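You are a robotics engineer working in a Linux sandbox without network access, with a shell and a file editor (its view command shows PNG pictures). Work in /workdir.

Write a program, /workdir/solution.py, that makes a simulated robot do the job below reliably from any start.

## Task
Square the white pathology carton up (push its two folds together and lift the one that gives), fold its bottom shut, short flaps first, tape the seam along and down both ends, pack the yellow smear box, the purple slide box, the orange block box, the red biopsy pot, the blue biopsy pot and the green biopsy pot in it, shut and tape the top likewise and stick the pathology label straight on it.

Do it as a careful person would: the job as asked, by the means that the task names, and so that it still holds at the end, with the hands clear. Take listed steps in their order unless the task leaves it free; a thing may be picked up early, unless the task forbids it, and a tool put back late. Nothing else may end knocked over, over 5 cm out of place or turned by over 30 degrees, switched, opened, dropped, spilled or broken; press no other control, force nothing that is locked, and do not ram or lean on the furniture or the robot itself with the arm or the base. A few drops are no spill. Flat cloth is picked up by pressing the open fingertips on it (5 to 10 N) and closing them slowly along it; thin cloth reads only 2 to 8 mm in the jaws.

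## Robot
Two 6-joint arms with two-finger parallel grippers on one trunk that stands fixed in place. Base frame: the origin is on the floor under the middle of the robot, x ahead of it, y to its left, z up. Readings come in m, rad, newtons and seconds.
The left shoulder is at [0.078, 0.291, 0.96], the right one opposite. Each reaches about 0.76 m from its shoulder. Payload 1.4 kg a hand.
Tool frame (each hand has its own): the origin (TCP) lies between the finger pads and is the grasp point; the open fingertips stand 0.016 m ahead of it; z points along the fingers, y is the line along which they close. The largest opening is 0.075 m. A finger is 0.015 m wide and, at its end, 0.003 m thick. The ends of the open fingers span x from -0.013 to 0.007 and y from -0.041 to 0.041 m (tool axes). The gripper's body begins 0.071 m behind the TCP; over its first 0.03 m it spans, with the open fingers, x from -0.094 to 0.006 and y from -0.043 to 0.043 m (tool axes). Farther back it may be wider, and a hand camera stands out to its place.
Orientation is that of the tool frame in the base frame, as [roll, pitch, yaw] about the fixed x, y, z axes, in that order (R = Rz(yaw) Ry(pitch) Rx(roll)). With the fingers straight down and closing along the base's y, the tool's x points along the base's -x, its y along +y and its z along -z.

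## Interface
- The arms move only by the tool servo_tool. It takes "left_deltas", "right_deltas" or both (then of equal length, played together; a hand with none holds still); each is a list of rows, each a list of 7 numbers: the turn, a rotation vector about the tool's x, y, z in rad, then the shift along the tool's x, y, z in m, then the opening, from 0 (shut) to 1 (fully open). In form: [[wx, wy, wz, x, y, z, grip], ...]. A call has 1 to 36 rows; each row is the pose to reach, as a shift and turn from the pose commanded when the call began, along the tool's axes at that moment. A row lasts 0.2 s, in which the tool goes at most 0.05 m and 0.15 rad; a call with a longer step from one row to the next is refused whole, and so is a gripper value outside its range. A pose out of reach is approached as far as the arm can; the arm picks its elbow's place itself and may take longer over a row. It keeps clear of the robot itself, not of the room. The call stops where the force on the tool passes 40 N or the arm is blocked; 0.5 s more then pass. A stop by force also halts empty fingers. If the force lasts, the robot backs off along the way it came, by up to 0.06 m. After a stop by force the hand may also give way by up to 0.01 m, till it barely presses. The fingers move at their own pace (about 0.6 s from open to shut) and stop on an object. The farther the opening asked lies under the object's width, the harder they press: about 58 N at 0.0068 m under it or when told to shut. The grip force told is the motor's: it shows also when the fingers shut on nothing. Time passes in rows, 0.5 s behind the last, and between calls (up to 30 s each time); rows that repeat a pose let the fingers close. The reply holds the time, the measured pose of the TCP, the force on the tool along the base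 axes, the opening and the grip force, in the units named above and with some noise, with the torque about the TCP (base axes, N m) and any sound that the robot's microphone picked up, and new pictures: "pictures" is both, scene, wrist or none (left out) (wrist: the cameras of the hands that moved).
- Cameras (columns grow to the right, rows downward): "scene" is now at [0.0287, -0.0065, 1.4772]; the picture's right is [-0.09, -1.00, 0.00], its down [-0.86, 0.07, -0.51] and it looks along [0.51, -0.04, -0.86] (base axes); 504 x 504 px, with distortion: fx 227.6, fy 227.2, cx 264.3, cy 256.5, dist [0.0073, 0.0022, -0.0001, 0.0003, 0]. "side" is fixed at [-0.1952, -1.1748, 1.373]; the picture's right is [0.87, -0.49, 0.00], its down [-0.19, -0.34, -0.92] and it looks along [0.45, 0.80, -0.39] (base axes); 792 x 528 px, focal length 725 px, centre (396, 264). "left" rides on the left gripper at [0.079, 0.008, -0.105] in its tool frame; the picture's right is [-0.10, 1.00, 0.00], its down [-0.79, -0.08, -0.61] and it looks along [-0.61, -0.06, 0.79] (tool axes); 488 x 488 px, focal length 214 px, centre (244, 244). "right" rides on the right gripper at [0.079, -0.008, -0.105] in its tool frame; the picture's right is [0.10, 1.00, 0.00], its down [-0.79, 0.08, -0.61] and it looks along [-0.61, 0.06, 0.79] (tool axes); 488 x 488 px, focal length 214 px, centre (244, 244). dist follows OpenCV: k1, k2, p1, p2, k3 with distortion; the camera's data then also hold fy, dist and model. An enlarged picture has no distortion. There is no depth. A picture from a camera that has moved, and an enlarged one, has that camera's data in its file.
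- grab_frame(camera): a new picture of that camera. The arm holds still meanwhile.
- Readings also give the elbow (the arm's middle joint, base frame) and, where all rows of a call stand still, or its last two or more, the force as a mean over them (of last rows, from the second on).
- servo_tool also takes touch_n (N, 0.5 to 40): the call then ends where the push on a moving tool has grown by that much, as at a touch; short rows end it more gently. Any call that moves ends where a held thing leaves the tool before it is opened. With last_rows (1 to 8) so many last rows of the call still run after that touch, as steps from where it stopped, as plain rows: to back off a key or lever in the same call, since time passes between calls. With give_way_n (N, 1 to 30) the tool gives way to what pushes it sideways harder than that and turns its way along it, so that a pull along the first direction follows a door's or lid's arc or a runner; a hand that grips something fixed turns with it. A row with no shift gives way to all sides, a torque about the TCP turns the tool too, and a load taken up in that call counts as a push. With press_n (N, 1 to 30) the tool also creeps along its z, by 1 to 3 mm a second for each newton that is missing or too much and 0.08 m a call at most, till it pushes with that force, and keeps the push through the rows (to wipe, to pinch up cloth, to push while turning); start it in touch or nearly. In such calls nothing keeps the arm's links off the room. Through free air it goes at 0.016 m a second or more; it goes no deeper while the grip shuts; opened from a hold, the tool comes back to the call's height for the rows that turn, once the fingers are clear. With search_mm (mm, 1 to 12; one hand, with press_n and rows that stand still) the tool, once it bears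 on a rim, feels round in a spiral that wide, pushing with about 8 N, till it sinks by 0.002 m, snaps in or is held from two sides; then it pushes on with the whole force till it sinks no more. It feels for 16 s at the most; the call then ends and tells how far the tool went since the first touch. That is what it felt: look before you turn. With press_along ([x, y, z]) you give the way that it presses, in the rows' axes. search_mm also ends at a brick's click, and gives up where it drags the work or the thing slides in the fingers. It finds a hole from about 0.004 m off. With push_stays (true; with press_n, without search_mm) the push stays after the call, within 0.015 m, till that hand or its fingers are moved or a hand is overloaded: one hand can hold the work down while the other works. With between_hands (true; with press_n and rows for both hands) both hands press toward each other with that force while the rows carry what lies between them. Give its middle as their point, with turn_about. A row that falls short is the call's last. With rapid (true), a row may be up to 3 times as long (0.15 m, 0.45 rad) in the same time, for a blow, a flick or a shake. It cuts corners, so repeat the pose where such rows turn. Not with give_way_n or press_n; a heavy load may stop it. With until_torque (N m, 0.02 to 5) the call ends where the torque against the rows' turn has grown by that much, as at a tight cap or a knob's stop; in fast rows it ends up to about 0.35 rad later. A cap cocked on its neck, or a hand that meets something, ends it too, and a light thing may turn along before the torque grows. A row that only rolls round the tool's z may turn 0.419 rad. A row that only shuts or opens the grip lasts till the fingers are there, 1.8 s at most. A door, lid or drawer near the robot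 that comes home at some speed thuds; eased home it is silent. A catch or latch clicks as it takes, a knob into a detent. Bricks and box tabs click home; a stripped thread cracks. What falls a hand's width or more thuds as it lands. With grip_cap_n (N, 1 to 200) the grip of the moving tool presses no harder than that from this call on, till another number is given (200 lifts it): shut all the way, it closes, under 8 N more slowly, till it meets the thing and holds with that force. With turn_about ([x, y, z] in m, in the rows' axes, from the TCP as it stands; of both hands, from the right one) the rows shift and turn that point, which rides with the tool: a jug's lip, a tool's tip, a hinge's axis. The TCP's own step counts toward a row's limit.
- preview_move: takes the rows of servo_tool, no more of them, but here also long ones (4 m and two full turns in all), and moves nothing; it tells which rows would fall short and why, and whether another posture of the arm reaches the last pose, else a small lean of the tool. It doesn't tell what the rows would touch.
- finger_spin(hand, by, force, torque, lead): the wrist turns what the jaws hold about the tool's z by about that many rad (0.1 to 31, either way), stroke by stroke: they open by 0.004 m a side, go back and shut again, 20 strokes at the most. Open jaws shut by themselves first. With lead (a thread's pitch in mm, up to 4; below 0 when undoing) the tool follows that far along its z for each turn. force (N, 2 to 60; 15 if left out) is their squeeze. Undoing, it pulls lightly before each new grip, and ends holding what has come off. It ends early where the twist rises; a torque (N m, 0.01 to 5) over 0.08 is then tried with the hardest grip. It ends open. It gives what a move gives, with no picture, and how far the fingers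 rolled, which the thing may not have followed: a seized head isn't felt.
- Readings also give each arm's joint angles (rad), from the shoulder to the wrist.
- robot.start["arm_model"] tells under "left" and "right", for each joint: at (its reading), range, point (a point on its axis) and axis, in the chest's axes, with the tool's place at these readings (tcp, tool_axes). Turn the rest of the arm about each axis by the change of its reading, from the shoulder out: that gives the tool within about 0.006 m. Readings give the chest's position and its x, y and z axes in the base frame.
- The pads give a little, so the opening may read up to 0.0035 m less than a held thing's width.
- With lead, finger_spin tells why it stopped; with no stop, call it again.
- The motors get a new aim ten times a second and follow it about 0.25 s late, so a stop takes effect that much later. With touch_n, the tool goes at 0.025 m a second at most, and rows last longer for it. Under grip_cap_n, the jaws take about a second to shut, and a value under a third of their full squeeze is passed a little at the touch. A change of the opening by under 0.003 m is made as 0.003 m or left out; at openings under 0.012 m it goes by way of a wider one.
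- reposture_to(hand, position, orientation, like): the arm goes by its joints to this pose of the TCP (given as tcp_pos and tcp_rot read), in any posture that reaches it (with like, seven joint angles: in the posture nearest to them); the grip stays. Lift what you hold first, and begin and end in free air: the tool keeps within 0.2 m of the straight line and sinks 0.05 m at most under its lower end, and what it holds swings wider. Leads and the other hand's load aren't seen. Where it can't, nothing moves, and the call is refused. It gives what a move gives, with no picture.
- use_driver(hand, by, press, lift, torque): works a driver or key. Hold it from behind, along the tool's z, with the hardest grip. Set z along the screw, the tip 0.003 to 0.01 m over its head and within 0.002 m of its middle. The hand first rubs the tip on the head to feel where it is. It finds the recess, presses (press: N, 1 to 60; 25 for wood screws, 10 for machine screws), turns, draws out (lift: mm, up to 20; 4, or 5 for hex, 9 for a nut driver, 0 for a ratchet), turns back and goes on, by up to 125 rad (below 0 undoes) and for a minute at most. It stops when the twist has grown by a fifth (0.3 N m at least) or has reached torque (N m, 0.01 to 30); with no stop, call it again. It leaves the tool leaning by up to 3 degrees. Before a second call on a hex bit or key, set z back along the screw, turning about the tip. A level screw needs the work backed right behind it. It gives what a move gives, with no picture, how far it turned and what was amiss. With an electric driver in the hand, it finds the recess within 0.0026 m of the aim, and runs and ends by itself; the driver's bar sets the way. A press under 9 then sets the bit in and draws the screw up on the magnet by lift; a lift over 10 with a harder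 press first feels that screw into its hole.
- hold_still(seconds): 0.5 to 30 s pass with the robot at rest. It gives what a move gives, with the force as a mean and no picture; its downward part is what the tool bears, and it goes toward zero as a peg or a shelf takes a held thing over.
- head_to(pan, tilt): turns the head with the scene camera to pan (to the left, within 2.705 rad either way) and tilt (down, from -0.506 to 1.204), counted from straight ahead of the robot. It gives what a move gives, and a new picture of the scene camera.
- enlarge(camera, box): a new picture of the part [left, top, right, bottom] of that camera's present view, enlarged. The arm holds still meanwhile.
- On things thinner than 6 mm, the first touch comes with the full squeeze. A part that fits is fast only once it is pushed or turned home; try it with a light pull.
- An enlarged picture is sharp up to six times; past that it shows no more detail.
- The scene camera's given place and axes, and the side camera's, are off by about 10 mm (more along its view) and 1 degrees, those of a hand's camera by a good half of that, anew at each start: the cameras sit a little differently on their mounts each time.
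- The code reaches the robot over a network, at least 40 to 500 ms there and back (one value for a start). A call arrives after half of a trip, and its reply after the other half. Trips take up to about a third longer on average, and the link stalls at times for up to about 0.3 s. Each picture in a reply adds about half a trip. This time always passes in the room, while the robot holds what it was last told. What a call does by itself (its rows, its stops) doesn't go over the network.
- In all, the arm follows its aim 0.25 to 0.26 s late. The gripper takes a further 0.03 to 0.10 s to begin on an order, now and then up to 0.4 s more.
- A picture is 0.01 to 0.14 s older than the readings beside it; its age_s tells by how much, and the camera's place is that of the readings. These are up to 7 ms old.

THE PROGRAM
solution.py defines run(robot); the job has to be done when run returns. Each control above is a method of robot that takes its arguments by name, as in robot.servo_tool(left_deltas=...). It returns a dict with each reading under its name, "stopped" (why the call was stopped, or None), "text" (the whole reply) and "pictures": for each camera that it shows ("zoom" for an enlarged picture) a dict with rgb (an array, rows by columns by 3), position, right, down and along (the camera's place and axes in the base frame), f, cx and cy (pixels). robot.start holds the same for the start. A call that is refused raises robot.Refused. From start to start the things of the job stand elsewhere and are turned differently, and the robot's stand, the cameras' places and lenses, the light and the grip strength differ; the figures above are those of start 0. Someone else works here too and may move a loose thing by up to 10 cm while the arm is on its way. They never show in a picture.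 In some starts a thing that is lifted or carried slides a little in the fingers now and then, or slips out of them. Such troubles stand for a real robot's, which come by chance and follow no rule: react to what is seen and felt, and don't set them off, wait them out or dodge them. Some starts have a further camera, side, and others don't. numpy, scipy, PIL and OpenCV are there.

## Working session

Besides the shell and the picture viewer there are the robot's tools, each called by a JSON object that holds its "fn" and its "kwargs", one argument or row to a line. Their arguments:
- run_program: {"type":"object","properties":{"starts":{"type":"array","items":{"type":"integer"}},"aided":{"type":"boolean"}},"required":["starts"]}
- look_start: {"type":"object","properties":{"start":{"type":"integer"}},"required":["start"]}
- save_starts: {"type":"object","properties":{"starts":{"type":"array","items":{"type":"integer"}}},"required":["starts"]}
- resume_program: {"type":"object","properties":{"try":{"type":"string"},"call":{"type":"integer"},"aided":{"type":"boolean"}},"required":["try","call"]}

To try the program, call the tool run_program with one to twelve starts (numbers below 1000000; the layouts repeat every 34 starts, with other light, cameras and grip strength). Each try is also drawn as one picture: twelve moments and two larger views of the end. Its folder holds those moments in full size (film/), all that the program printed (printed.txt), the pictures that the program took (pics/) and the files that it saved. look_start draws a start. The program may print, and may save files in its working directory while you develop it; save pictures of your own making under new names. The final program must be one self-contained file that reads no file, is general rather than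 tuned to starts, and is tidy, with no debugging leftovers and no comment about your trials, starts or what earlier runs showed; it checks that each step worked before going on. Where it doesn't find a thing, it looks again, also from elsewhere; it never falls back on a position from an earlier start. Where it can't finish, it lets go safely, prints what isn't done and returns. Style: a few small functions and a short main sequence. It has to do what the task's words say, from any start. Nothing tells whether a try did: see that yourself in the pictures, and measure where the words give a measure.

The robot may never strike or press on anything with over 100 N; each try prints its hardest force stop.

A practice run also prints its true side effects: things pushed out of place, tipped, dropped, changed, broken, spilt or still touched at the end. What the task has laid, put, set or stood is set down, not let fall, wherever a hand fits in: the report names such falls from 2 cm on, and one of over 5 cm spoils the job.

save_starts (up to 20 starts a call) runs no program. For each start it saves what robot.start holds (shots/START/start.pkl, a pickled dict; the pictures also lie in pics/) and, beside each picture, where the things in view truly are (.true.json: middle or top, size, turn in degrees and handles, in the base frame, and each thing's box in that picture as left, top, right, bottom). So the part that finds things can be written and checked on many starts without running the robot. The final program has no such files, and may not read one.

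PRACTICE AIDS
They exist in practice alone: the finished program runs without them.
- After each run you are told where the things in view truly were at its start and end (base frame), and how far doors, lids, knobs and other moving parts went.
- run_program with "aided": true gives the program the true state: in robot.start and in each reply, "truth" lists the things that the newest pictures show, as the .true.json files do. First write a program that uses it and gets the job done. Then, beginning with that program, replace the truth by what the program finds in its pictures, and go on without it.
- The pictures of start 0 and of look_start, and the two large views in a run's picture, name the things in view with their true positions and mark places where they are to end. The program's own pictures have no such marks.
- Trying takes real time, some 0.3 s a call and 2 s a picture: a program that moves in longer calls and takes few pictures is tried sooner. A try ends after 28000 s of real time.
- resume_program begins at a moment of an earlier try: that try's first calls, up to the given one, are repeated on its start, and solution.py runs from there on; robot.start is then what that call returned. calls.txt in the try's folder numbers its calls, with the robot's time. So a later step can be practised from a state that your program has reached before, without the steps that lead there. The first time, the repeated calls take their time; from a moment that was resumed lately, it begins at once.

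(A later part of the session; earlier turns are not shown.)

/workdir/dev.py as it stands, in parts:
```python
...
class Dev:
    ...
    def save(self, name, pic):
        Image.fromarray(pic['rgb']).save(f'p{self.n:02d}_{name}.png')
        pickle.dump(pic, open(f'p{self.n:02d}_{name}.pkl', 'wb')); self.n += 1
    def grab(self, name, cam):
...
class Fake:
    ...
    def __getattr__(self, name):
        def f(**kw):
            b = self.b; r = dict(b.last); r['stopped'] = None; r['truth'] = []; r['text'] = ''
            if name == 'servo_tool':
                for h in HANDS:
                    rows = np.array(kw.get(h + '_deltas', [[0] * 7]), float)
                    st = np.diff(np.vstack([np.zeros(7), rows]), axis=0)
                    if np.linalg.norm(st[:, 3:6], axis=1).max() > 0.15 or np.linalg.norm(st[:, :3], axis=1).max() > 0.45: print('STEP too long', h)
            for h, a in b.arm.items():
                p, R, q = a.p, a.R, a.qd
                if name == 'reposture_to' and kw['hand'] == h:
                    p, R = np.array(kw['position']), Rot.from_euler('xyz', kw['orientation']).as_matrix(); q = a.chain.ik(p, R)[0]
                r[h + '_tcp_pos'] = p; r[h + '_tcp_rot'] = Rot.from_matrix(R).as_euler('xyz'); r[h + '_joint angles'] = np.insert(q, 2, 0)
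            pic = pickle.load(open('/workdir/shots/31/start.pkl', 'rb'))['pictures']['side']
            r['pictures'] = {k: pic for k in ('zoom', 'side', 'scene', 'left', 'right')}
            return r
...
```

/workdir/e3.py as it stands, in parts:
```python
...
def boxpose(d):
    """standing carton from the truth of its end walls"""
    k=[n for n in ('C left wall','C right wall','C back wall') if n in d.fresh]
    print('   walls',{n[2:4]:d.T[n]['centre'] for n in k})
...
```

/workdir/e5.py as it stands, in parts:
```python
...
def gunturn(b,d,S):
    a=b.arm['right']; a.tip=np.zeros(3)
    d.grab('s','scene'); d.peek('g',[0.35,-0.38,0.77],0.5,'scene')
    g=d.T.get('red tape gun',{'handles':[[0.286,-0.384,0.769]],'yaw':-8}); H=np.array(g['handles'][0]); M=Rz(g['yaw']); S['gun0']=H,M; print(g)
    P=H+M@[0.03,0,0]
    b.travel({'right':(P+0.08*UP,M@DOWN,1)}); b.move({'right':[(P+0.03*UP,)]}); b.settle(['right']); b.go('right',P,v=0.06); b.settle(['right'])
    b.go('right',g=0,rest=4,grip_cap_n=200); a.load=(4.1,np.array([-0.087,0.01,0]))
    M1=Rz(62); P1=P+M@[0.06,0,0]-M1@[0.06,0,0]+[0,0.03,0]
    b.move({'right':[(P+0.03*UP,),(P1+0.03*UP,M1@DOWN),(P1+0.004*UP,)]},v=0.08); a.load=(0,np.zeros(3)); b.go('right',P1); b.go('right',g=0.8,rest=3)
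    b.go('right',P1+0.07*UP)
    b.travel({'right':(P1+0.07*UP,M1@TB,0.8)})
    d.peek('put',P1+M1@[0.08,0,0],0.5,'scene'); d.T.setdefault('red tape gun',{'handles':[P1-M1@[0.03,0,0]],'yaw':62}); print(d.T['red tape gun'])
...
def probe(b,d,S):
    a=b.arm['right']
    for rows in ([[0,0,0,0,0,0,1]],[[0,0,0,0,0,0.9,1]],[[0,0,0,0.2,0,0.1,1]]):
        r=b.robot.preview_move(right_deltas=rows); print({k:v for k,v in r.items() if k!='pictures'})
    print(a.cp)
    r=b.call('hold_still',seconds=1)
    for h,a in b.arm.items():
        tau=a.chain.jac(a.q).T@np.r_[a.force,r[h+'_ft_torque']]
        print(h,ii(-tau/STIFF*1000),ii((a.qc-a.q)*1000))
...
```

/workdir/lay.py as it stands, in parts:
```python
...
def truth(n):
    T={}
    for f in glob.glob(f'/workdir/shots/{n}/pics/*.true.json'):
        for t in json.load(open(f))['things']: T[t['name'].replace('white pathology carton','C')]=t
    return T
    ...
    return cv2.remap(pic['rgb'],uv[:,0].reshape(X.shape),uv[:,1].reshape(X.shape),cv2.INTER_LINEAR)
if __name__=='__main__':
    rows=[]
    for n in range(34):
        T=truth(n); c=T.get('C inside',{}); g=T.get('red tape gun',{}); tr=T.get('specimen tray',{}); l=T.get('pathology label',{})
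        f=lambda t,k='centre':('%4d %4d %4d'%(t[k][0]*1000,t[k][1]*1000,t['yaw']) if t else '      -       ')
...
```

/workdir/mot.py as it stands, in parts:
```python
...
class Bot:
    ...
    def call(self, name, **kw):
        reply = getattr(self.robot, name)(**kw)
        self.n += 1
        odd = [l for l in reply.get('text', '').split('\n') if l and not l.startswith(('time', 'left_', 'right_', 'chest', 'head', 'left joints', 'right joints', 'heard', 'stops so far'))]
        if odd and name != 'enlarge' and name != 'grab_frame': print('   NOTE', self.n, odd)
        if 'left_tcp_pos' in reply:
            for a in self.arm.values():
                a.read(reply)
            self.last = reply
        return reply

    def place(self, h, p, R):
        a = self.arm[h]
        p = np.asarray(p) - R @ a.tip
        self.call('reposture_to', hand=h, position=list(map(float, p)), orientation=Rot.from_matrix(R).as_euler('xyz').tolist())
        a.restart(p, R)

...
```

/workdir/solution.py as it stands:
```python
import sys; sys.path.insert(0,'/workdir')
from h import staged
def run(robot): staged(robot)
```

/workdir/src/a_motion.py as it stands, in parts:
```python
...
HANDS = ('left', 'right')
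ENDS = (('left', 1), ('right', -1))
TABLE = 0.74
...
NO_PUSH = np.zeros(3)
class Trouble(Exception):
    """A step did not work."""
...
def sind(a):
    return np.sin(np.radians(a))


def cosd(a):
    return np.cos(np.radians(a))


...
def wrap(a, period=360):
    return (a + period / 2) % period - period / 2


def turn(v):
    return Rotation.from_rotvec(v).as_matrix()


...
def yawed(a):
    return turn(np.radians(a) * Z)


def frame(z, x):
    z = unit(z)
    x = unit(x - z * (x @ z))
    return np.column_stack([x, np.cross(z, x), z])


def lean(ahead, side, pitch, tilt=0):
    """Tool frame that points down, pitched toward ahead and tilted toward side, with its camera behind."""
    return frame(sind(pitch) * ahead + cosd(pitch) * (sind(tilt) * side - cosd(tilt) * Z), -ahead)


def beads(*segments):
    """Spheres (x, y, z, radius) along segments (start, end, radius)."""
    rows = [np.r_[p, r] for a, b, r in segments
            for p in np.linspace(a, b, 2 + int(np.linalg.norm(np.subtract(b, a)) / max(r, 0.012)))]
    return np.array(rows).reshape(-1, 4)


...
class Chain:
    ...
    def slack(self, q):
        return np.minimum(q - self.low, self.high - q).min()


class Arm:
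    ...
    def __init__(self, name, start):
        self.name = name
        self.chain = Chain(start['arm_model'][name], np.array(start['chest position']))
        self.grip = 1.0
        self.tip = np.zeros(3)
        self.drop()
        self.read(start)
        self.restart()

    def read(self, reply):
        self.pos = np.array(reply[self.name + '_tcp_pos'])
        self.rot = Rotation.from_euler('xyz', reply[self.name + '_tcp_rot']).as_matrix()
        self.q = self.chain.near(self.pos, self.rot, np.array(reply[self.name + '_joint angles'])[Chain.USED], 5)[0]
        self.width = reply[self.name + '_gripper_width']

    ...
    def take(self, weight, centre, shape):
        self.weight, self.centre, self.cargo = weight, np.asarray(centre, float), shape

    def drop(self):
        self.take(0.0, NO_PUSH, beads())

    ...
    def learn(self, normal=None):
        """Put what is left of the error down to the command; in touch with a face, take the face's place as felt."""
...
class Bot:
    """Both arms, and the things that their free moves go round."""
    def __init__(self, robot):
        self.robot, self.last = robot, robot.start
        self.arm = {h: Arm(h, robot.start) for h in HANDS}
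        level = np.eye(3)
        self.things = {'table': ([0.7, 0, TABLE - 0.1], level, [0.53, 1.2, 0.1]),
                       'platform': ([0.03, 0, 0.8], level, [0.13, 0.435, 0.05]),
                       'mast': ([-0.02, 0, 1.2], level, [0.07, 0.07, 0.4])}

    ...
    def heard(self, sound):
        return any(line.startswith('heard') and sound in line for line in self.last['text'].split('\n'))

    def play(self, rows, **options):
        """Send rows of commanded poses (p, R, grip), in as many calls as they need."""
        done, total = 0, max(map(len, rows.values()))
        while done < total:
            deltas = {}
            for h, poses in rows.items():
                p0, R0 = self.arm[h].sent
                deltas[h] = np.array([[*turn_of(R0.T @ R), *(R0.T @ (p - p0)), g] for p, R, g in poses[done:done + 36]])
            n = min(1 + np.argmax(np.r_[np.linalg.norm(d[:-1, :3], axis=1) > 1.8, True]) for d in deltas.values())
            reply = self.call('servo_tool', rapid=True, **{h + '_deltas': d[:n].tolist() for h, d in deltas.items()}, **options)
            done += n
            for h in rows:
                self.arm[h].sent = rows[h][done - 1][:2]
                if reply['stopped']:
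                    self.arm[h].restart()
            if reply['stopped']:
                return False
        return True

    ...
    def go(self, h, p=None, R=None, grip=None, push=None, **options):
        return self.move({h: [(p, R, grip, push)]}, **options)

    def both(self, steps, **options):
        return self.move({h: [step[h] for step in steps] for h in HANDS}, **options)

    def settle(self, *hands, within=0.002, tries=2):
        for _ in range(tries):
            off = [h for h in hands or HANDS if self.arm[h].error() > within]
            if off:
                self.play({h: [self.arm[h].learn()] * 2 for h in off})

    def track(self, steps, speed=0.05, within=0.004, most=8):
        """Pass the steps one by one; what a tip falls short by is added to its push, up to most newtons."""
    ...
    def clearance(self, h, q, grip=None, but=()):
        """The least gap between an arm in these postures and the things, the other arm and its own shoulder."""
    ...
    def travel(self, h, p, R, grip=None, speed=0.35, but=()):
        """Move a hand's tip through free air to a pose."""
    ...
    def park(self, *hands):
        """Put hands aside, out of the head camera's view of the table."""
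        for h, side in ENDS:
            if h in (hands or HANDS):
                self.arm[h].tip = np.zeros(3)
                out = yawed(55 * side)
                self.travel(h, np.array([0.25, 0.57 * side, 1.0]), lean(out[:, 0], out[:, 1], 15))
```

```bash
cd /workdir
cat > src/c_job.py <<'E'


# ---------------------------------------------------------------- the carton

TIP = np.array([-0.0035, 0, 0.016])
FOLDING, TAPING = 20, 47


def square_up(bot, scene):
    """Push the two folds together, lift the right one and fold it past square, as it springs back."""
    left, right = bot.arm['left'], bot.arm['right']
    flat = scene.find_flat()
    Y, X = flat.U, -flat.V
    left.tip, right.tip = np.array([0.002, -0.003, 0.016]), np.array([0.002, -0.0375, 0.016])
    Rl, Rr = lean(Y, X, 20), lean(Y, X, 20)
    Rl, Rr = turn(-np.radians(38) * Y) @ Rl, turn(np.radians(16) * Y) @ Rr
    pl, pr = flat.at(0.045, 0.120, 0.003), flat.at(0.045, -0.268, 0)
    bot.travel('left', pl + 0.06 * Z, Rl, 0)
    bot.travel('right', pr + 0.06 * Z, Rr, 1)
    bot.move({'left': [(pl + 0.02 * Z,)], 'right': [(pr + 0.02 * Z,)]})
    bot.settle()
    bot.move({h: [(p,), (p, None, None, -3 * Z)] for h, p in (('left', pl), ('right', pr))}, speed=0.03)
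    pl[2], pr[2] = left.at[2], right.at[2] + 0.008
    bot.go('right', pr, push=NO_PUSH, speed=0.03)
    bot.settle('right', within=0.0007, tries=3)
    bot.move({'left': [(pl + 0.008 * X,)], 'right': [(pr - 0.018 * X,)]}, speed=0.01)
    bot.move({'left': [(None, None, None, 4 * X - 2 * Z)], 'right': [(None, None, None, -4 * X)]}, speed=0.03)
    pr = right.at.copy()
    for force in range(8, 33, 4):
        up = min(0.025, (force - 4) * 0.003)
        along = force * (X + up / 0.37 * Z)
        bot.move({'left': [(None, None, None, along - 2 * Z)], 'right': [(pr + up * Z, None, None, -along)]}, speed=0.03)
        scene.note('squeeze', force)
        if force > 12 and scene.opening() > 5:
            break

    def fold(a):
        return pr + 0.15 * ((cosd(a) - 1) * X + sind(a) * Z) - 0.012 * Z

    bot.move({'left': [(None, None, None, 4 * X - 3 * Z)], 'right': [(fold(20), None, None, -4 * X)]}, speed=0.03)
    bot.move({'left': [(None, None, None, 2 * X - 3 * Z)],
              'right': [(fold(a), None, None, -2 * X - (a > 60) * 2 * Z) for a in range(20, 86, 5)]}, speed=0.06)
    bot.go('right', push=-X - 6 * Z)
    bot.move({'left': [(None, None, None, NO_PUSH), (left.goal - 0.03 * X + 0.04 * Z,), (left.goal - 0.1 * X + 0.12 * Z,)]})
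    bot.move({'right': [(fold(a), None, None, -X - 5 * Z) for a in range(90, 141, 5)]}, speed=0.06)
    bot.move({'right': [(fold(a), None, None, -3 * Z) for a in range(140, 84, -5)]}, speed=0.08)
    bot.move({'right': [(fold(85) + 0.005 * Z, None, None, NO_PUSH), (fold(75) + 0.012 * Z,), (fold(85) + 0.05 * (X + Z),)]}, speed=0.05)
    scene.box = Carton(flat.top, flat.angle, TABLE + 0.0765, lying=True)


def stand_up(bot, scene, rim):
    """Pinch the upper flap at the lying carton's near end, and stand the carton with that end up."""
    bot.things['carton'] = scene.box.block()
    bot.park()
    tube, arm, h = scene.find_tube(), bot.arm['right'], 'right'
    box = Carton(scene.spot(0.425), FOLDING, rim)

    def pinch(U, pitch):
        return frame(sind(pitch) * U - cosd(pitch) * Z, np.cross(U, Z))

    R = pinch(tube.U, 55)
    p = tube.at(-0.0505, 0, 0.0765) - 0.056 * R[:, 2]
    bot.travel(h, p - 0.05 * tube.U - 0.025 * Z, R, 1)
    bot.settle(h)
    bot.move({h: [(p - 0.025 * Z,), (p,)]}, speed=0.06)
    bot.go(h, grip=0, rest=7, grip_cap_n=20)

    def tilted(a, up):
        tall = rim - TABLE + 0.068
        p = box.at(0.153 * cosd(a) - tall * sind(a) - 0.0765, 0, TABLE - rim + tall * cosd(a) + 0.153 * sind(a) + up)
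        return p, pinch(box.U, 25 - 0.25 * a)

    bot.move({h: [(p + 0.11 * Z,), tilted(20, 0.03)]}, speed=0.12)
    scene.note('carried')
    bot.move({h: [tilted(20, -0.002)]}, speed=0.04)
    bot.go(h, grip=0.4, rest=2, grip_cap_n=200)
    bot.move({h: [tilted(a, -0.005) for a in (15, 8, 0)]}, speed=0.06)
    bot.go(h, arm.goal - 0.06 * arm.R[:, 2], grip=0.6)
    scene.box = box


def on_flap(hinge, inward, R, a, force, grip=0, radius=0.057):
    """The fingertip's waypoint for pressing a flap to a degrees from upright."""
    along, out = sind(a) * inward + cosd(a) * Z, sind(a) * Z - cosd(a) * inward
    gap = 0.002 + 0.0095 * abs(R[:, 0] @ out) + 0.003 * abs(R[:, 1] @ out)
    return hinge + radius * along + gap * out, R, grip, -force * out


def fold_short_flaps(bot, scene):
    """Plough each short flap in against the other hand, then fold both far past square, as they spring back."""
    for (h, side), (other, _) in zip(ENDS[::-1], ENDS):
        box = scene.find_box()
        U, n = box.U, -side * box.V
        for arm in bot.arm.values():
            arm.tip = TIP
        hinge, stop = box.at(0.012, 0.1115 * side, 0), box.at(0, -0.119 * side, -0.04)
        R = lean(n, U, 2.5 * side - 7.5, 25)
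        Rs = lean(-n, U, 53, 15) if other == 'left' else lean(-n, U, 35, 20) @ yawed(180)
        bot.travel(other, stop + 0.03 * n, Rs, 1)
        bot.travel(h, hinge - 0.075 * n + 0.035 * Z, R, 0)
        bot.go(other, stop, speed=0.1)
        bot.settle()
        plough = [(hinge - 0.045 * n + 0.033 * Z,), (hinge - 0.015 * n + 0.033 * Z, R, 0, 2.5 * n - 3 * Z), (hinge + 0.02 * n + 0.033 * Z,)]
        plough += [on_flap(hinge, n, R, 60, 4.5)] + [on_flap(hinge, n, lean(n, U, 0, 20), a, 4.5) for a in (75, 90)]
        bot.move({h: plough, other: [(stop, Rs, 1, -f * n) for f in (0, 2, 2, 1.5, 0.5, 0)]}, speed=0.04)
        scene.note('ploughed')
        bot.move({h: [on_flap(hinge, n, lean(n, U, 0, 20), a, 0) for a in (70, 50)] + [(hinge + 0.11 * Z - 0.03 * n, lean(n, U, 20, 30))],
                  other: [(stop,), (stop,), (stop + 0.04 * n + 0.03 * Z,)]}, speed=0.1)
    box = scene.find_box()

    def pressed(a, force, up=0):
        pitch = np.interp(a, [110, 135, 160], [38, 32, 19])
        return {h: on_flap(box.at(0.012, 0.1115 * s, up), -s * box.V, lean(-s * box.V, box.U, pitch, 17), a, force, radius=0.06) for h, s in ENDS}

    for h, (p, R, grip, _) in pressed(40, 0, 0.03).items():
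        bot.travel(h, p, R, grip)
    bot.settle()
    down, up = [pressed(a, a / 24) for a in (90, 105, 120, 130)], [pressed(a, 0) for a in (110, 90, 75)]
    bot.both([pressed(50, 0), pressed(70, 4)] + down, speed=0.05, rest=2)
    scene.note('overfolded')
    bot.both((up + down) * 2 + up + [pressed(75, 0, 0.085)], speed=0.1)


def shift_box(bot, scene, x, angle):
    """Pinch the far long flap with the left hand and slide the carton to a new place."""
    bot.park('right')
    box = scene.find_box()
    goal = Carton(scene.spot(x), angle, box.top[2])
    bot.arm['left'].tip = TIP

    def pinch(box, up):
        return box.at(0.0765, 0.02, 0.04 + up), lean(-box.V, box.U, 35)

    bot.travel('left', *pinch(box, 0.06), 0.6)
    bot.settle('left')
    bot.move({'left': [pinch(box, 0)]}, speed=0.08)
    bot.go('left', grip=0, rest=6, grip_cap_n=15)
    bot.move({'left': [pinch(goal, 0.002)]}, speed=0.06, spin=0.3)
    bot.go('left', grip=0.5, rest=3, grip_cap_n=200)
    bot.move({'left': [pinch(goal, 0.06)]})
    scene.box = goal


def folding(hinge, inward, R, a, grip, share=1.0):
    """As on_flap for a long flap; at first its edge bears on the finger's slope, which keeps the carton from tipping."""
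    force, early = share * np.interp(a, [0, 15, 50, 90], [0, 2.7, 5.1, 6.7]), max(0, 1 - a / 30)
    p, R, grip, push = on_flap(hinge, inward, R, a, force, grip)
    return p + 0.019 * early * (sind(a) * Z - cosd(a) * inward), R, grip, push - force * early * Z


def fold_long_flaps(bot, scene):
    """Fold each long flap down against the other hand, then hold both shut with the left fingertips."""
    for h, other, side in (('left', 'right', 1), ('right', 'left', -1)):
        box = scene.find_box()
        U, V, n = box.U, box.V, -side * box.U
        for arm in bot.arm.values():
            arm.tip = TIP
        hinge, stop = box.at(0.0765 * side, 0.01 * side, 0), box.at(-0.088 * side, 0.005, -0.018)
        Rs, grip = (lean(U, V, 50), 0) if h == 'left' else (lean(-V, U, 38, -18), 1)

        def step(a, share=1.0):
            R = lean(-V, U, 38, np.interp(a, [15, 60], [28, 5])) if h == 'left' else lean(U, V, np.interp(a, [15, 60], [12, 40]))
            way = folding(hinge, n, R, a, grip, share)
            return {h: way, other: (stop, Rs, 1 - grip, -(way[3] @ n) * n - share * Z)}

        p, R = step(0)[h][:2]
        bot.travel(other, stop + 0.03 * n + 0.01 * Z, Rs, 1 - grip)
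        bot.travel(h, p - 0.025 * n + 0.01 * Z, R, grip)
        bot.move({h: [(p - 0.012 * n,)], other: [(stop,)]}, speed=0.08)
        bot.settle()
        bot.track([step(a) for a in range(0, 91, 15)])
        scene.note('folded')
        bot.both([step(70, 0), step(45, 0), {h: (hinge + 0.08 * Z - 0.01 * n,), other: (stop + 0.03 * n + 0.03 * Z,)}], speed=0.1)
    hold_shut(bot, scene)


def hold_shut(bot, scene):
    bot.park('right')
    box = scene.find_box()
    R = lean(-box.V, box.U, 38)
    bot.arm['left'].tip = TIP
    bot.travel('left', box.at(0, 0.06, 0.085), R, 1)
    bot.settle('left')
    bot.move({'left': [(box.at(0, 0.06, 0.04),), (box.at(0, 0.06, 0.025), R, 0.9, -6 * Z), (box.at(0, 0.06, 0.01), R, 0.7, -18 * Z)]}, speed=0.04, rest=3)
    scene.note('held')


# ---------------------------------------------------------------- the tape

GRIPPED = np.diag([1., -1, -1])
DOWN = np.diag([-1., 1, -1])


def gun_shape(place, axes):
    """Spheres that cover the tape gun, for a tool that is at place on its handle with these axes."""
    roll = [((0.126 + 0.04 * cosd(a), 0.025 + 0.04 * sind(a), z) for z in (-0.015, 0.015)) for a in range(0, 360, 45)]
    shape = beads(((-0.05, 0, 0), (0.07, 0, 0), 0.015), ((0.2345, -0.034, -0.016), (0.2345, -0.034, 0.016), 0.013),
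                  ((0.07, 0, -0.023), (0.23, -0.03, -0.023), 0.006), *[(*ends, 0.014) for ends in roll])
    return np.column_stack([(shape[:, :3] - [place, 0, 0]) @ axes, shape[:, 3]])


def take_gun(bot, scene, place, axes):
    arm = bot.arm['right']
    arm.tip = np.zeros(3)
    handle, heading = scene.find_gun()
    p, R = handle + place * yawed(heading)[:, 0], yawed(heading) @ axes
    bot.travel('right', p + 0.05 * Z, R, 0.9)
    bot.settle('right', tries=3)
    bot.go('right', p, speed=0.06)
    bot.settle('right')
    bot.go('right', grip=0, rest=4, grip_cap_n=200)
    del bot.things['gun']
    arm.take(4.1, np.array([0.117 - place, 0.01, 0]) @ axes, gun_shape(place, axes))
    bot.go('right', p + 0.035 * Z, speed=0.08)


def lay_gun(bot, scene, place, axes, handle, heading):
    arm = bot.arm['right']
    arm.tip = np.zeros(3)
    p, R = handle + place * yawed(heading)[:, 0], yawed(heading) @ axes
    bot.travel('right', p + 0.035 * Z, R, speed=0.15)
    bot.settle('right')
    bot.go('right', p + 0.003 * Z, speed=0.05)
    arm.drop()
    bot.move({'right': [(p,), (p,), (p, R, 0.8), (p,), (p,), (p + 0.06 * Z,)]})
    scene.expect_gun(handle, heading)


def turn_gun(bot, scene):
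    """Lay the gun so that the hand can take it the other way round, which the wrist needs for taping."""
    take_gun(bot, scene, 0.03, DOWN)
    lay_gun(bot, scene, 0.03, DOWN, *scene.gun_rest())


def return_gun(bot, scene):
    take_gun(bot, scene, 0.03, DOWN)
    lay_gun(bot, scene, 0.03, DOWN, *scene.gun_home)


def roll_along(bot, stops, into, force):
    """Roll the tape on along a face through the stops (p, R), at the depth that is felt."""
    arm = bot.arm['right']
    for p, R in stops:
        bot.go('right', p + into * ((arm.goal - p) @ into), R, push=force * into, speed=0.04, rest=0)
        arm.learn(into)
        bot.note('roll', (arm.at - p) @ into)
        if abs((arm.goal - p) @ into) > 0.022:
            raise Trouble('the roller lost the carton')


def tape(bot, scene):
    """Run one strip up the right end, along the seam and down the left end, and cut it."""
    left, right = bot.arm['left'], bot.arm['right']
    take_gun(bot, scene, 0.04, GRIPPED)
    box = scene.find_box(shut=True)
    U, V = box.U, box.V
    right.tip = np.array([0.2345 - 0.04, -0.034, 0.002]) @ GRIPPED

    def gun(tilt):
        return np.column_stack([-Z, -V, -U]) @ yawed(tilt) @ GRIPPED

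    def at(v, z):
        return box.at(-aside, v, z)

    aside = 0
    bot.travel('right', at(-0.165, -0.047), gun(-25), speed=0.18)
    bot.settle('right', tries=3)
    aside = scene.roller_aside()
    bot.go('right', at(-0.128, -0.05), speed=0.04)
    roll_along(bot, [(at(-0.125, z), gun(-25)) for z in (-0.05, -0.04, -0.03, -0.02, -0.01)], V, 7)
    p = right.goal
    bot.move({'right': [(p + 0.01 * Z, None, None, 4 * V), (p + 0.02 * Z, None, None, V), (p + 0.028 * Z + 0.008 * V, None, None, NO_PUSH),
                        (p + 0.025 * Z + 0.022 * V,)]}, speed=0.03)
    roll_along(bot, [(at(-0.098, 0.014), gun(-25))], -Z, 3)
    roll_along(bot, [(at(v, 0.014), gun(-25)) for v in (-0.096, -0.08, -0.06, -0.04, -0.02)], -Z, 8)
    beside = lean(-V, U, 42, -22)
    bot.move({'left': [(None, None, None, NO_PUSH), (left.goal + 0.025 * Z,), (box.at(0.062, 0.0, 0.03) + 0.03 * V, beside, 0), (box.at(0.062, 0, 0.015),)]}, speed=0.08)
    bot.settle('left')
    bot.move({'left': [(box.at(0.062, 0, 0.003),), (None, None, None, -24 * Z)]}, speed=0.04)
    scene.note('beside')
    roll_along(bot, [(at(v, 0.014), gun(tilt)) for v, tilt in ((0, -20), (0.02, -10), (0.04, 0), (0.06, 15), (0.08, 30), (0.098, 42))], -Z, 8)
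    p = right.goal
    bot.move({'right': [(p + 0.008 * V, None, None, -3 * Z), (p + 0.02 * V, None, None, NO_PUSH), (p + 0.036 * V - 0.006 * Z, gun(50)),
                        (p + 0.032 * V - 0.026 * Z, gun(54))]}, speed=0.03)
    roll_along(bot, [(at(0.125, -0.014), gun(54))], -V, 2)
    roll_along(bot, [(at(0.125, z), gun(54)) for z in (-0.014, -0.024, -0.034, -0.044, -0.052)], -V, 6)
    scene.note('rolled')
    for tilt in (45, 36, 28):
        bot.go('right', R=gun(tilt), push=-4 * V, spin=0.3)
        scene.note('cut', tilt)
        if bot.heard('snap'):
            break
    bot.move({'right': [(None, None, None, NO_PUSH), (right.goal + 0.03 * V, gun(45)), (right.goal + 0.03 * V + 0.1 * Z, gun(20))]}, speed=0.08)
    scene.note('taped')
    bot.move({'left': [(None, None, None, NO_PUSH), (left.goal + 0.04 * (Z + U),)]})
    lay_gun(bot, scene, 0.04, GRIPPED, *scene.gun_rest())


def tip_over(bot, scene):
    """Lift the carton by the near top corners of its ends, between two finger pads, and let it down on its far side."""
    bot.park()
    box = scene.find_box(shut=True)
    goal = Carton(scene.spot(0.36), 8, TABLE)
    for h, s in ENDS:
        bot.arm[h].tip = np.array([-0.003, s * 0.0375, 0.016])

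    def held(p, angle, pitch, gap=0, force=5):
        U, V, _ = yawed(angle).T
        ahead, behind = sind(pitch) * U - cosd(pitch) * Z, -cosd(pitch) * U - sind(pitch) * Z
        return {h: (p + s * (0.113 + gap) * V, frame(cosd(32) * ahead - s * sind(32) * V, behind), 1, -s * force * V) for h, s in ENDS}

    def corner(a):
        return goal.at(0.21 * sind(a - 40), 0, 0.21 * cosd(a - 40))

    start = box.at(-0.058, 0, -0.018)
    for h, (p, R, grip, _) in held(start, box.angle, 55, 0.02).items():
        bot.travel(h, p + 0.015 * Z - 0.015 * box.U, R, grip)
    bot.both([held(start, box.angle, 55, 0.012, 0)], speed=0.06)
    bot.settle()
    bot.both([held(start, box.angle, 55, 0, 0), held(start, box.angle, 55)], speed=0.03)
    lift = [held(np.r_[(start + (corner(54) - start) * t)[:2], corner(min(54 * t, 40))[2] + 0.012], box.angle + (goal.angle - box.angle) * t, 55 - 40 * t)
            for t in np.linspace(0, 1, 7)[1:]]
    bot.both(lift + [held(corner(a), goal.angle, 15) for a in range(54, 91, 9)], speed=0.05)
    scene.note('tipped')
    bot.both([held(corner(90), goal.angle, 15, 0, 0), held(corner(90), goal.angle, 15, 0.02, 0), held(corner(90) + 0.06 * Z, goal.angle, 30, 0.04, 0)], speed=0.08)
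    scene.box = Carton(goal.at(0.1265, 0, 0), goal.angle, TABLE + 0.0765, lying=True)


STEPS = [('square', square_up),
         ('stand', lambda bot, scene: stand_up(bot, scene, TABLE + 0.177)),
         ('shorts', fold_short_flaps),
         ('shift', lambda bot, scene: shift_box(bot, scene, 0.48, TAPING)),
         ('gunturn', turn_gun),
         ('longs', fold_long_flaps),
         ('tape', tape),
         ('tipover', tip_over),
         ('stand2', lambda bot, scene: stand_up(bot, scene, TABLE + 0.1025))]
E
cat > src/b_model.py <<'E'


# ---------------------------------------------------------------- seeing

class Carton:
    """The carton's pose: U points across it (along it when it lies), V along its seam; top is the middle of its upper rim."""

    def __init__(self, centre, angle, height, lying=False):
        self.top, self.angle, self.lying = np.r_[centre[:2], height], angle, lying
        self.axes = yawed(angle)
        self.U, self.V, _ = self.axes.T

    def at(self, u, v, z):
        return self.top + self.axes @ (u, v, z)

    def block(self, flaps=0.076):
        if self.lying:
            return self.top, self.axes, np.array([0.127, 0.113, 0.08])
        return self.at(0, 0, flaps - 0.13), self.axes, np.array([0.08, 0.113, 0.13])
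E
cat > build.sh <<'E'
#!/bin/bash
cat /workdir/src/[a-z]_*.py > /workdir/main.py
E
cat > h.py <<'E'
"""dev harness"""
import os, sys, pickle, json, time
from PIL import Image
import main as m
from main import *
np.set_printoptions(precision=3, suppress=True, linewidth=200)
def ii(v): return '[' + ' '.join(str(int(round(x))) for x in v) + ']'
def project(pic, P):
    d = np.atleast_2d(P) - pic['position']
    x, y, z = d @ pic['right'], d @ pic['down'], d @ pic['along']
    return np.c_[pic['cx'] + pic['f'] * x / z, pic['cy'] + pic.get('fy', pic['f']) * y / z]
def short(n): return n.replace('white pathology carton', 'C')
def conf(): return json.load(open('/workdir/conf.json'))
class DevBot(Bot):
    def __init__(self, robot):
        self.n = 0; self.T = {}; self.fresh = []; self.stage = ''; self.worst = {}
        Bot.__init__(self, robot); self.upd(robot.start)
    def upd(self, r):
        if r.get('pictures') and r.get('truth') is not None:
            self.fresh = [short(t['name']) for t in r['truth']]
            for t in r['truth']: self.T[short(t['name'])] = t
    def call(self, name, **kw):
        reply = Bot.call(self, name, **kw); self.n += 1; self.upd(reply)
        odd = [l for l in reply.get('text', '').split('\n') if l and not l.startswith(('time', 'left_', 'right_', 'chest', 'head', 'left joints', 'right joints', 'heard', 'stops so far'))]
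        if odd and name not in ('enlarge', 'grab_frame', 'head_to'): print('   NOTE', self.n, self.stage, str(odd)[:230])
        return reply
    def move(self, paths, **kw):
        ok = Bot.move(self, paths, **kw)
        if isinstance(self.robot, Fake):
            for h in paths:
                but = [k for k in self.things if k not in ('platform', 'mast')]; g = float(self.clearance(h, self.arm[h].wanted, but=but)); s = self.arm[h].chain.slack(self.arm[h].wanted)
                for key, val in ((h[0] + 'gap', g), (h[0] + 'slack', s)):
                    if val < self.worst.get(key, (9,))[0]: self.worst[key] = (round(val, 3), sys._getframe(1).f_lineno if sys._getframe(1).f_code.co_name not in ('go', 'both', 'track') else sys._getframe(2).f_lineno)
        return ok
    def sounds(self): return ' '.join(l[7:] for l in self.last['text'].split('\n') if l.startswith('heard'))
    def note(self, tag, x):
        if not isinstance(self.robot, Fake) and self.stage in conf()['talk']: print(f'[{x*1000:.0f} {self.sounds()}]', end='')
class TruthScene:
    def __init__(self, bot):
        self.bot = bot; self.n = 0; self.cams = dict(bot.robot.start['pictures']); self.box = None; self.gun_home = None; self.y0 = 0
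    @property
    def fake(self): return isinstance(self.bot.robot, Fake)
    def save(self, name, pic):
        Image.fromarray(pic['rgb']).save(f'p{self.n:02d}_{name}.png')
        bot = self.bot; pickle.dump(dict(pic=pic, truth={k: bot.T[k] for k in bot.fresh}, q={h: (a.q, a.width) for h, a in bot.arm.items()}, stage=bot.stage), open(f'p{self.n:02d}_{name}.pkl', 'wb')); self.n += 1
    def head(self, P):
        d = np.asarray(P) - [0.03, 0, 1.48]
        r = self.bot.call('head_to', pan=float(np.arctan2(d[1], d[0])), tilt=float(min(1.2, np.arctan2(-d[2], np.hypot(*d[:2]))))); self.cams['scene'] = r['pictures']['scene']
    def peek(self, name, P, size=0.5, cam='side'):
        if self.fake: return
        if cam not in self.cams: cam = 'scene'
        if cam == 'scene': self.head(P)
        pic = self.cams[cam]; P = np.array(P, float); u, v = project(pic, P)[0]; H, W = pic['rgb'].shape[:2]
        h = min(size / 2 * pic['f'] / ((P - pic['position']) @ pic['along']), W / 2 - 1); hv = h * H / W
        u = np.clip(u, h, W - h); v = np.clip(v, hv, H - hv)
        r = self.bot.call('enlarge', camera=cam, box=[int(u - h), int(v - hv), int(u + h), int(v + hv)]); self.save(name, r['pictures']['zoom'])
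    def angles(self):
        T = self.bot.T; return ' '.join(f"{''.join(w[0] for w in k.split()[1:])}={T[k]['now']:.0f}" for k in sorted(self.bot.fresh) if 'now' in T[k] and k.startswith('C '))
    def note(self, tag, x=''):
        bot = self.bot
        if self.fake or bot.stage not in conf()['talk']: return
        snd = bot.sounds(); self.peek(tag, self.box.top if self.box else [0.45, 0, 0.8], 0.55); t = bot.T.get('C', {})
        print('  ', tag, x, snd, self.angles(), *((t['centre'], t['yaw'], t['tilt']) if 'C' in bot.fresh else ()), *[h[0] + ii((a.at - a.goal) * 1000) for h, a in bot.arm.items()])
    def need(self, name, key, P, size):
        for cam in ('scene', 'side'):
            self.peek(name, P, size, cam)
            if key in self.bot.fresh: return self.bot.T[key]
        print('   stale', key); return self.bot.T[key]
    def spot(self, x): return np.array([x, self.y0 - 0.5 * max(0, x - 0.41), TABLE])
    def find_flat(self):
        self.bot.park()
        t = self.bot.T['C inside'] if self.fake else self.need('flat', 'C inside', [0.45, 0, TABLE], 0.8)
        self.box = Carton(t['top'], t['yaw'] + 90, TABLE); self.find_gun(); return self.box
    def opening(self):
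        if self.fake: return 20
        self.peek('open', self.box.top, 0.6); T = self.bot.T
        for k, f in (('C left wall', 1), ('C right wall', 1), ('C back wall', -1)):
            if k in self.bot.fresh: return T[k]['now'] if f > 0 else 180 - T[k]['now']
        return 90
    def find_tube(self):
        if not self.fake:
            t = self.need('tube', 'C inside', self.box.top, 0.5); c = self.bot.T['C']['centre'] if 'C' in self.bot.fresh else None
            walls = [self.bot.T[k]['centre'] for k in ('C left wall', 'C right wall') if k in self.bot.fresh]; bw = self.bot.T.get('C back wall') if 'C back wall' in self.bot.fresh else None
            ang = self.box.angle + wrap(t['yaw'] + 90 - self.box.angle, 180)
            self.box = Carton(c if c is not None else bw['centre'], ang, TABLE + 0.0765, True); print('   tube', self.box.top, ang, self.angles())
        self.bot.things['carton'] = self.box.block(); return self.box
    def find_box(self, shut=False):
        if not self.fake:
            self.peek('box', self.box.top, 0.45, 'scene')
            for again in (1, 0):
                T, F = self.bot.T, self.bot.fresh
                if 'C' in F or not again: break
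                self.peek('box', self.box.top, 0.45)
            t = T['C']; ang = self.box.angle + wrap(t['yaw'] + 90 - self.box.angle, 180); U = yawed(ang)[:, 0]; c = np.array(t['centre'])
            c = c + 0.0765 * U * np.sign((self.box.top - c) @ U)
            old = self.box; self.box = Carton(c, ang, old.top[2]); print('   box', ii(c[:2] * 1000), round(ang), 'moved', ii((self.box.top - old.top)[:2] @ old.axes[:2, :2] * 1000), self.angles(), '' if 'C' in F else 'STALE')
        self.bot.things['carton'] = self.box.block(0.004 if shut else 0.076); return self.box
    def expect_gun(self, handle, heading):
        self.gun = handle, heading; M = yawed(heading); self.bot.things['gun'] = (handle + M @ [0.094, 0.016, 0], M, np.array([0.154, 0.063, 0.03]))
    def find_gun(self):
        if self.fake:
            if self.gun_home is None: self.gun = np.array([0.286, -0.384, 0.769]), -8
        else:
            t = self.need('gun', 'red tape gun', self.gun[0] + yawed(self.gun[1]) @ [0.09, 0, 0] if self.gun_home else self.box.at(0, -0.35, 0.03), 0.45); self.gun = np.array(t['handles'][0]), t['yaw']
        self.gun_home = self.gun_home or self.gun; self.expect_gun(*self.gun); return self.gun
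    def gun_rest(self):
        H, a = self.gun_home; return H + yawed(a) @ [0.09, 0, 0] - yawed(62) @ [0.09, 0, 0] + [0, 0.03, 0], 62
    def roller_aside(self):
        if self.fake: return 0
        a = self.bot.arm['right']; g = self.need('roller', 'red tape gun', a.at + 0.05 * Z, 0.35); H, C = np.array(g['handles'][0]), np.array(g['centre']); G = a.rot @ GRIPPED
        H0 = a.pos - G @ [0.04, 0, 0]; dH, dC = H - H0, C - H0 - G @ [0.0937, 0.016, 0]; dR = dH + (dC - dH) * 2.5
        print('   roller true-reading', ii(dR @ self.box.axes * 1000)); return dR @ self.box.U + 0.004
class Fake:
    def __init__(self, start): self.start = start; self.bot = None
    def __getattr__(self, name):
        def f(**kw):
            r = dict(self.bot.last, stopped=None, truth=None, text='', pictures={})
            if name == 'servo_tool':
                for h in HANDS:
                    st = np.diff(np.vstack([np.zeros(7), kw.get(h + '_deltas', [[0] * 7])]), axis=0)
                    if np.linalg.norm(st[:, 3:6], axis=1).max() > 0.15 or np.linalg.norm(st[:, :3], axis=1).max() > 0.45: print('STEP too long', h, self.bot.stage)
            for h, a in self.bot.arm.items():
                r[h + '_tcp_pos'] = a.p; r[h + '_tcp_rot'] = Rotation.from_matrix(a.R).as_euler('xyz'); r[h + '_joint angles'] = np.insert(a.wanted, 2, 0)
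            return r
        return f
def staged(robot, fake_truth=None):
    C = conf(); steps = list(m.STEPS); names = [n for n, f in steps]
    if C['from']:
        run, stage = C['from'].split(); bot, scene = pickle.load(open(f'/workdir/{run}/ck_{stage}.pkl', 'rb')); bot.robot = robot; scene.n = 0; steps = steps[names.index(stage) + 1:]
    else:
        bot = DevBot(robot); bot.T.update(fake_truth or {}); scene = TruthScene(bot)
    fake = isinstance(robot, Fake)
    if fake: robot.bot = bot
    for name, f in steps:
        bot.stage = name; bot.worst = {}; t = time.time(); f(bot, scene)
        if not fake: bot.robot = None; pickle.dump((bot, scene), open(f'ck_{name}.pkl', 'wb')); bot.robot = robot
        print('==', name, 'call', bot.n, *((bot.worst, f'{time.time() - t:.1f}s') if fake else ('t', bot.last['time'])))
        if name == C['until']: break
if __name__ == '__main__':
    import h, lay
    n = int(sys.argv[1]) if len(sys.argv) > 1 else 31
    h.staged(h.Fake(pickle.load(open(f'/workdir/shots/{n}/start.pkl', 'rb'))), lay.truth(n))
E
cat > go.sh <<'E'
#!/bin/bash
# go.sh "runs/N stage"|"" until "talk,stages" [start]: build, configure the dev stub, dry run
cd /workdir; ./build.sh
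printf "import sys; sys.path.insert(0,'/workdir')\nfrom h import staged\ndef run(robot): staged(robot)\n" > solution.py
python - "$1" "$2" "$3" <<'P'
import sys,json; json.dump({'from':sys.argv[1],'until':sys.argv[2],'talk':sys.argv[3].split(',')},open('/workdir/conf.json','w'))
P
python h.py $4 2>&1 | tail -${TAIL:-14} | cut -c1-220
E
chmod +x build.sh go.sh; ./go.sh "" stand2 ""
```

```text
== square call 19 {'lgap': (0.08, 415), 'lslack': (np.float64(0.609), 437), 'rgap': (0.103, 438), 'rslack': (np.float64(0.617), 440)} 0.2s
== stand call 30 {'rgap': (0.033, 458), 'rslack': (np.float64(0.124), 466)} 0.2s
== shorts call 47 {'lgap': (0.035, 512), 'lslack': (np.float64(0.386), 498), 'rgap': (0.035, 512), 'rslack': (np.float64(0.294), 514)} 0.3s
== shift call 55 {'lgap': (0.176, 532), 'lslack': (np.float64(0.477), 533)} 0.1s
== gunturn call 62 {'rgap': (0.054, 602), 'rslack': (np.float64(0.721), 618)} 0.0s
== longs call 88 {'lgap': (0.04, 564), 'lslack': (np.float64(0.724), 566), 'rgap': (0.04, 564), 'rslack': (np.float64(0.187), 564)} 0.2s
== tape call 131 {'rgap': (-0.017, 637), 'rslack': (np.float64(0.504), 602), 'lgap': (0.017, 672), 'lslack': (np.float64(0.776), 688)} 0.3s
== tipover call 141 {'lgap': (0.055, 711), 'lslack': (np.float64(0.538), 711), 'rgap': (0.078, 713), 'rslack': (np.float64(0.484), 711)} 0.2s
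== stand2 call 152 {'rgap': (0.081, 458), 'rslack': (np.float64(0.403), 466)} 0.2s
```

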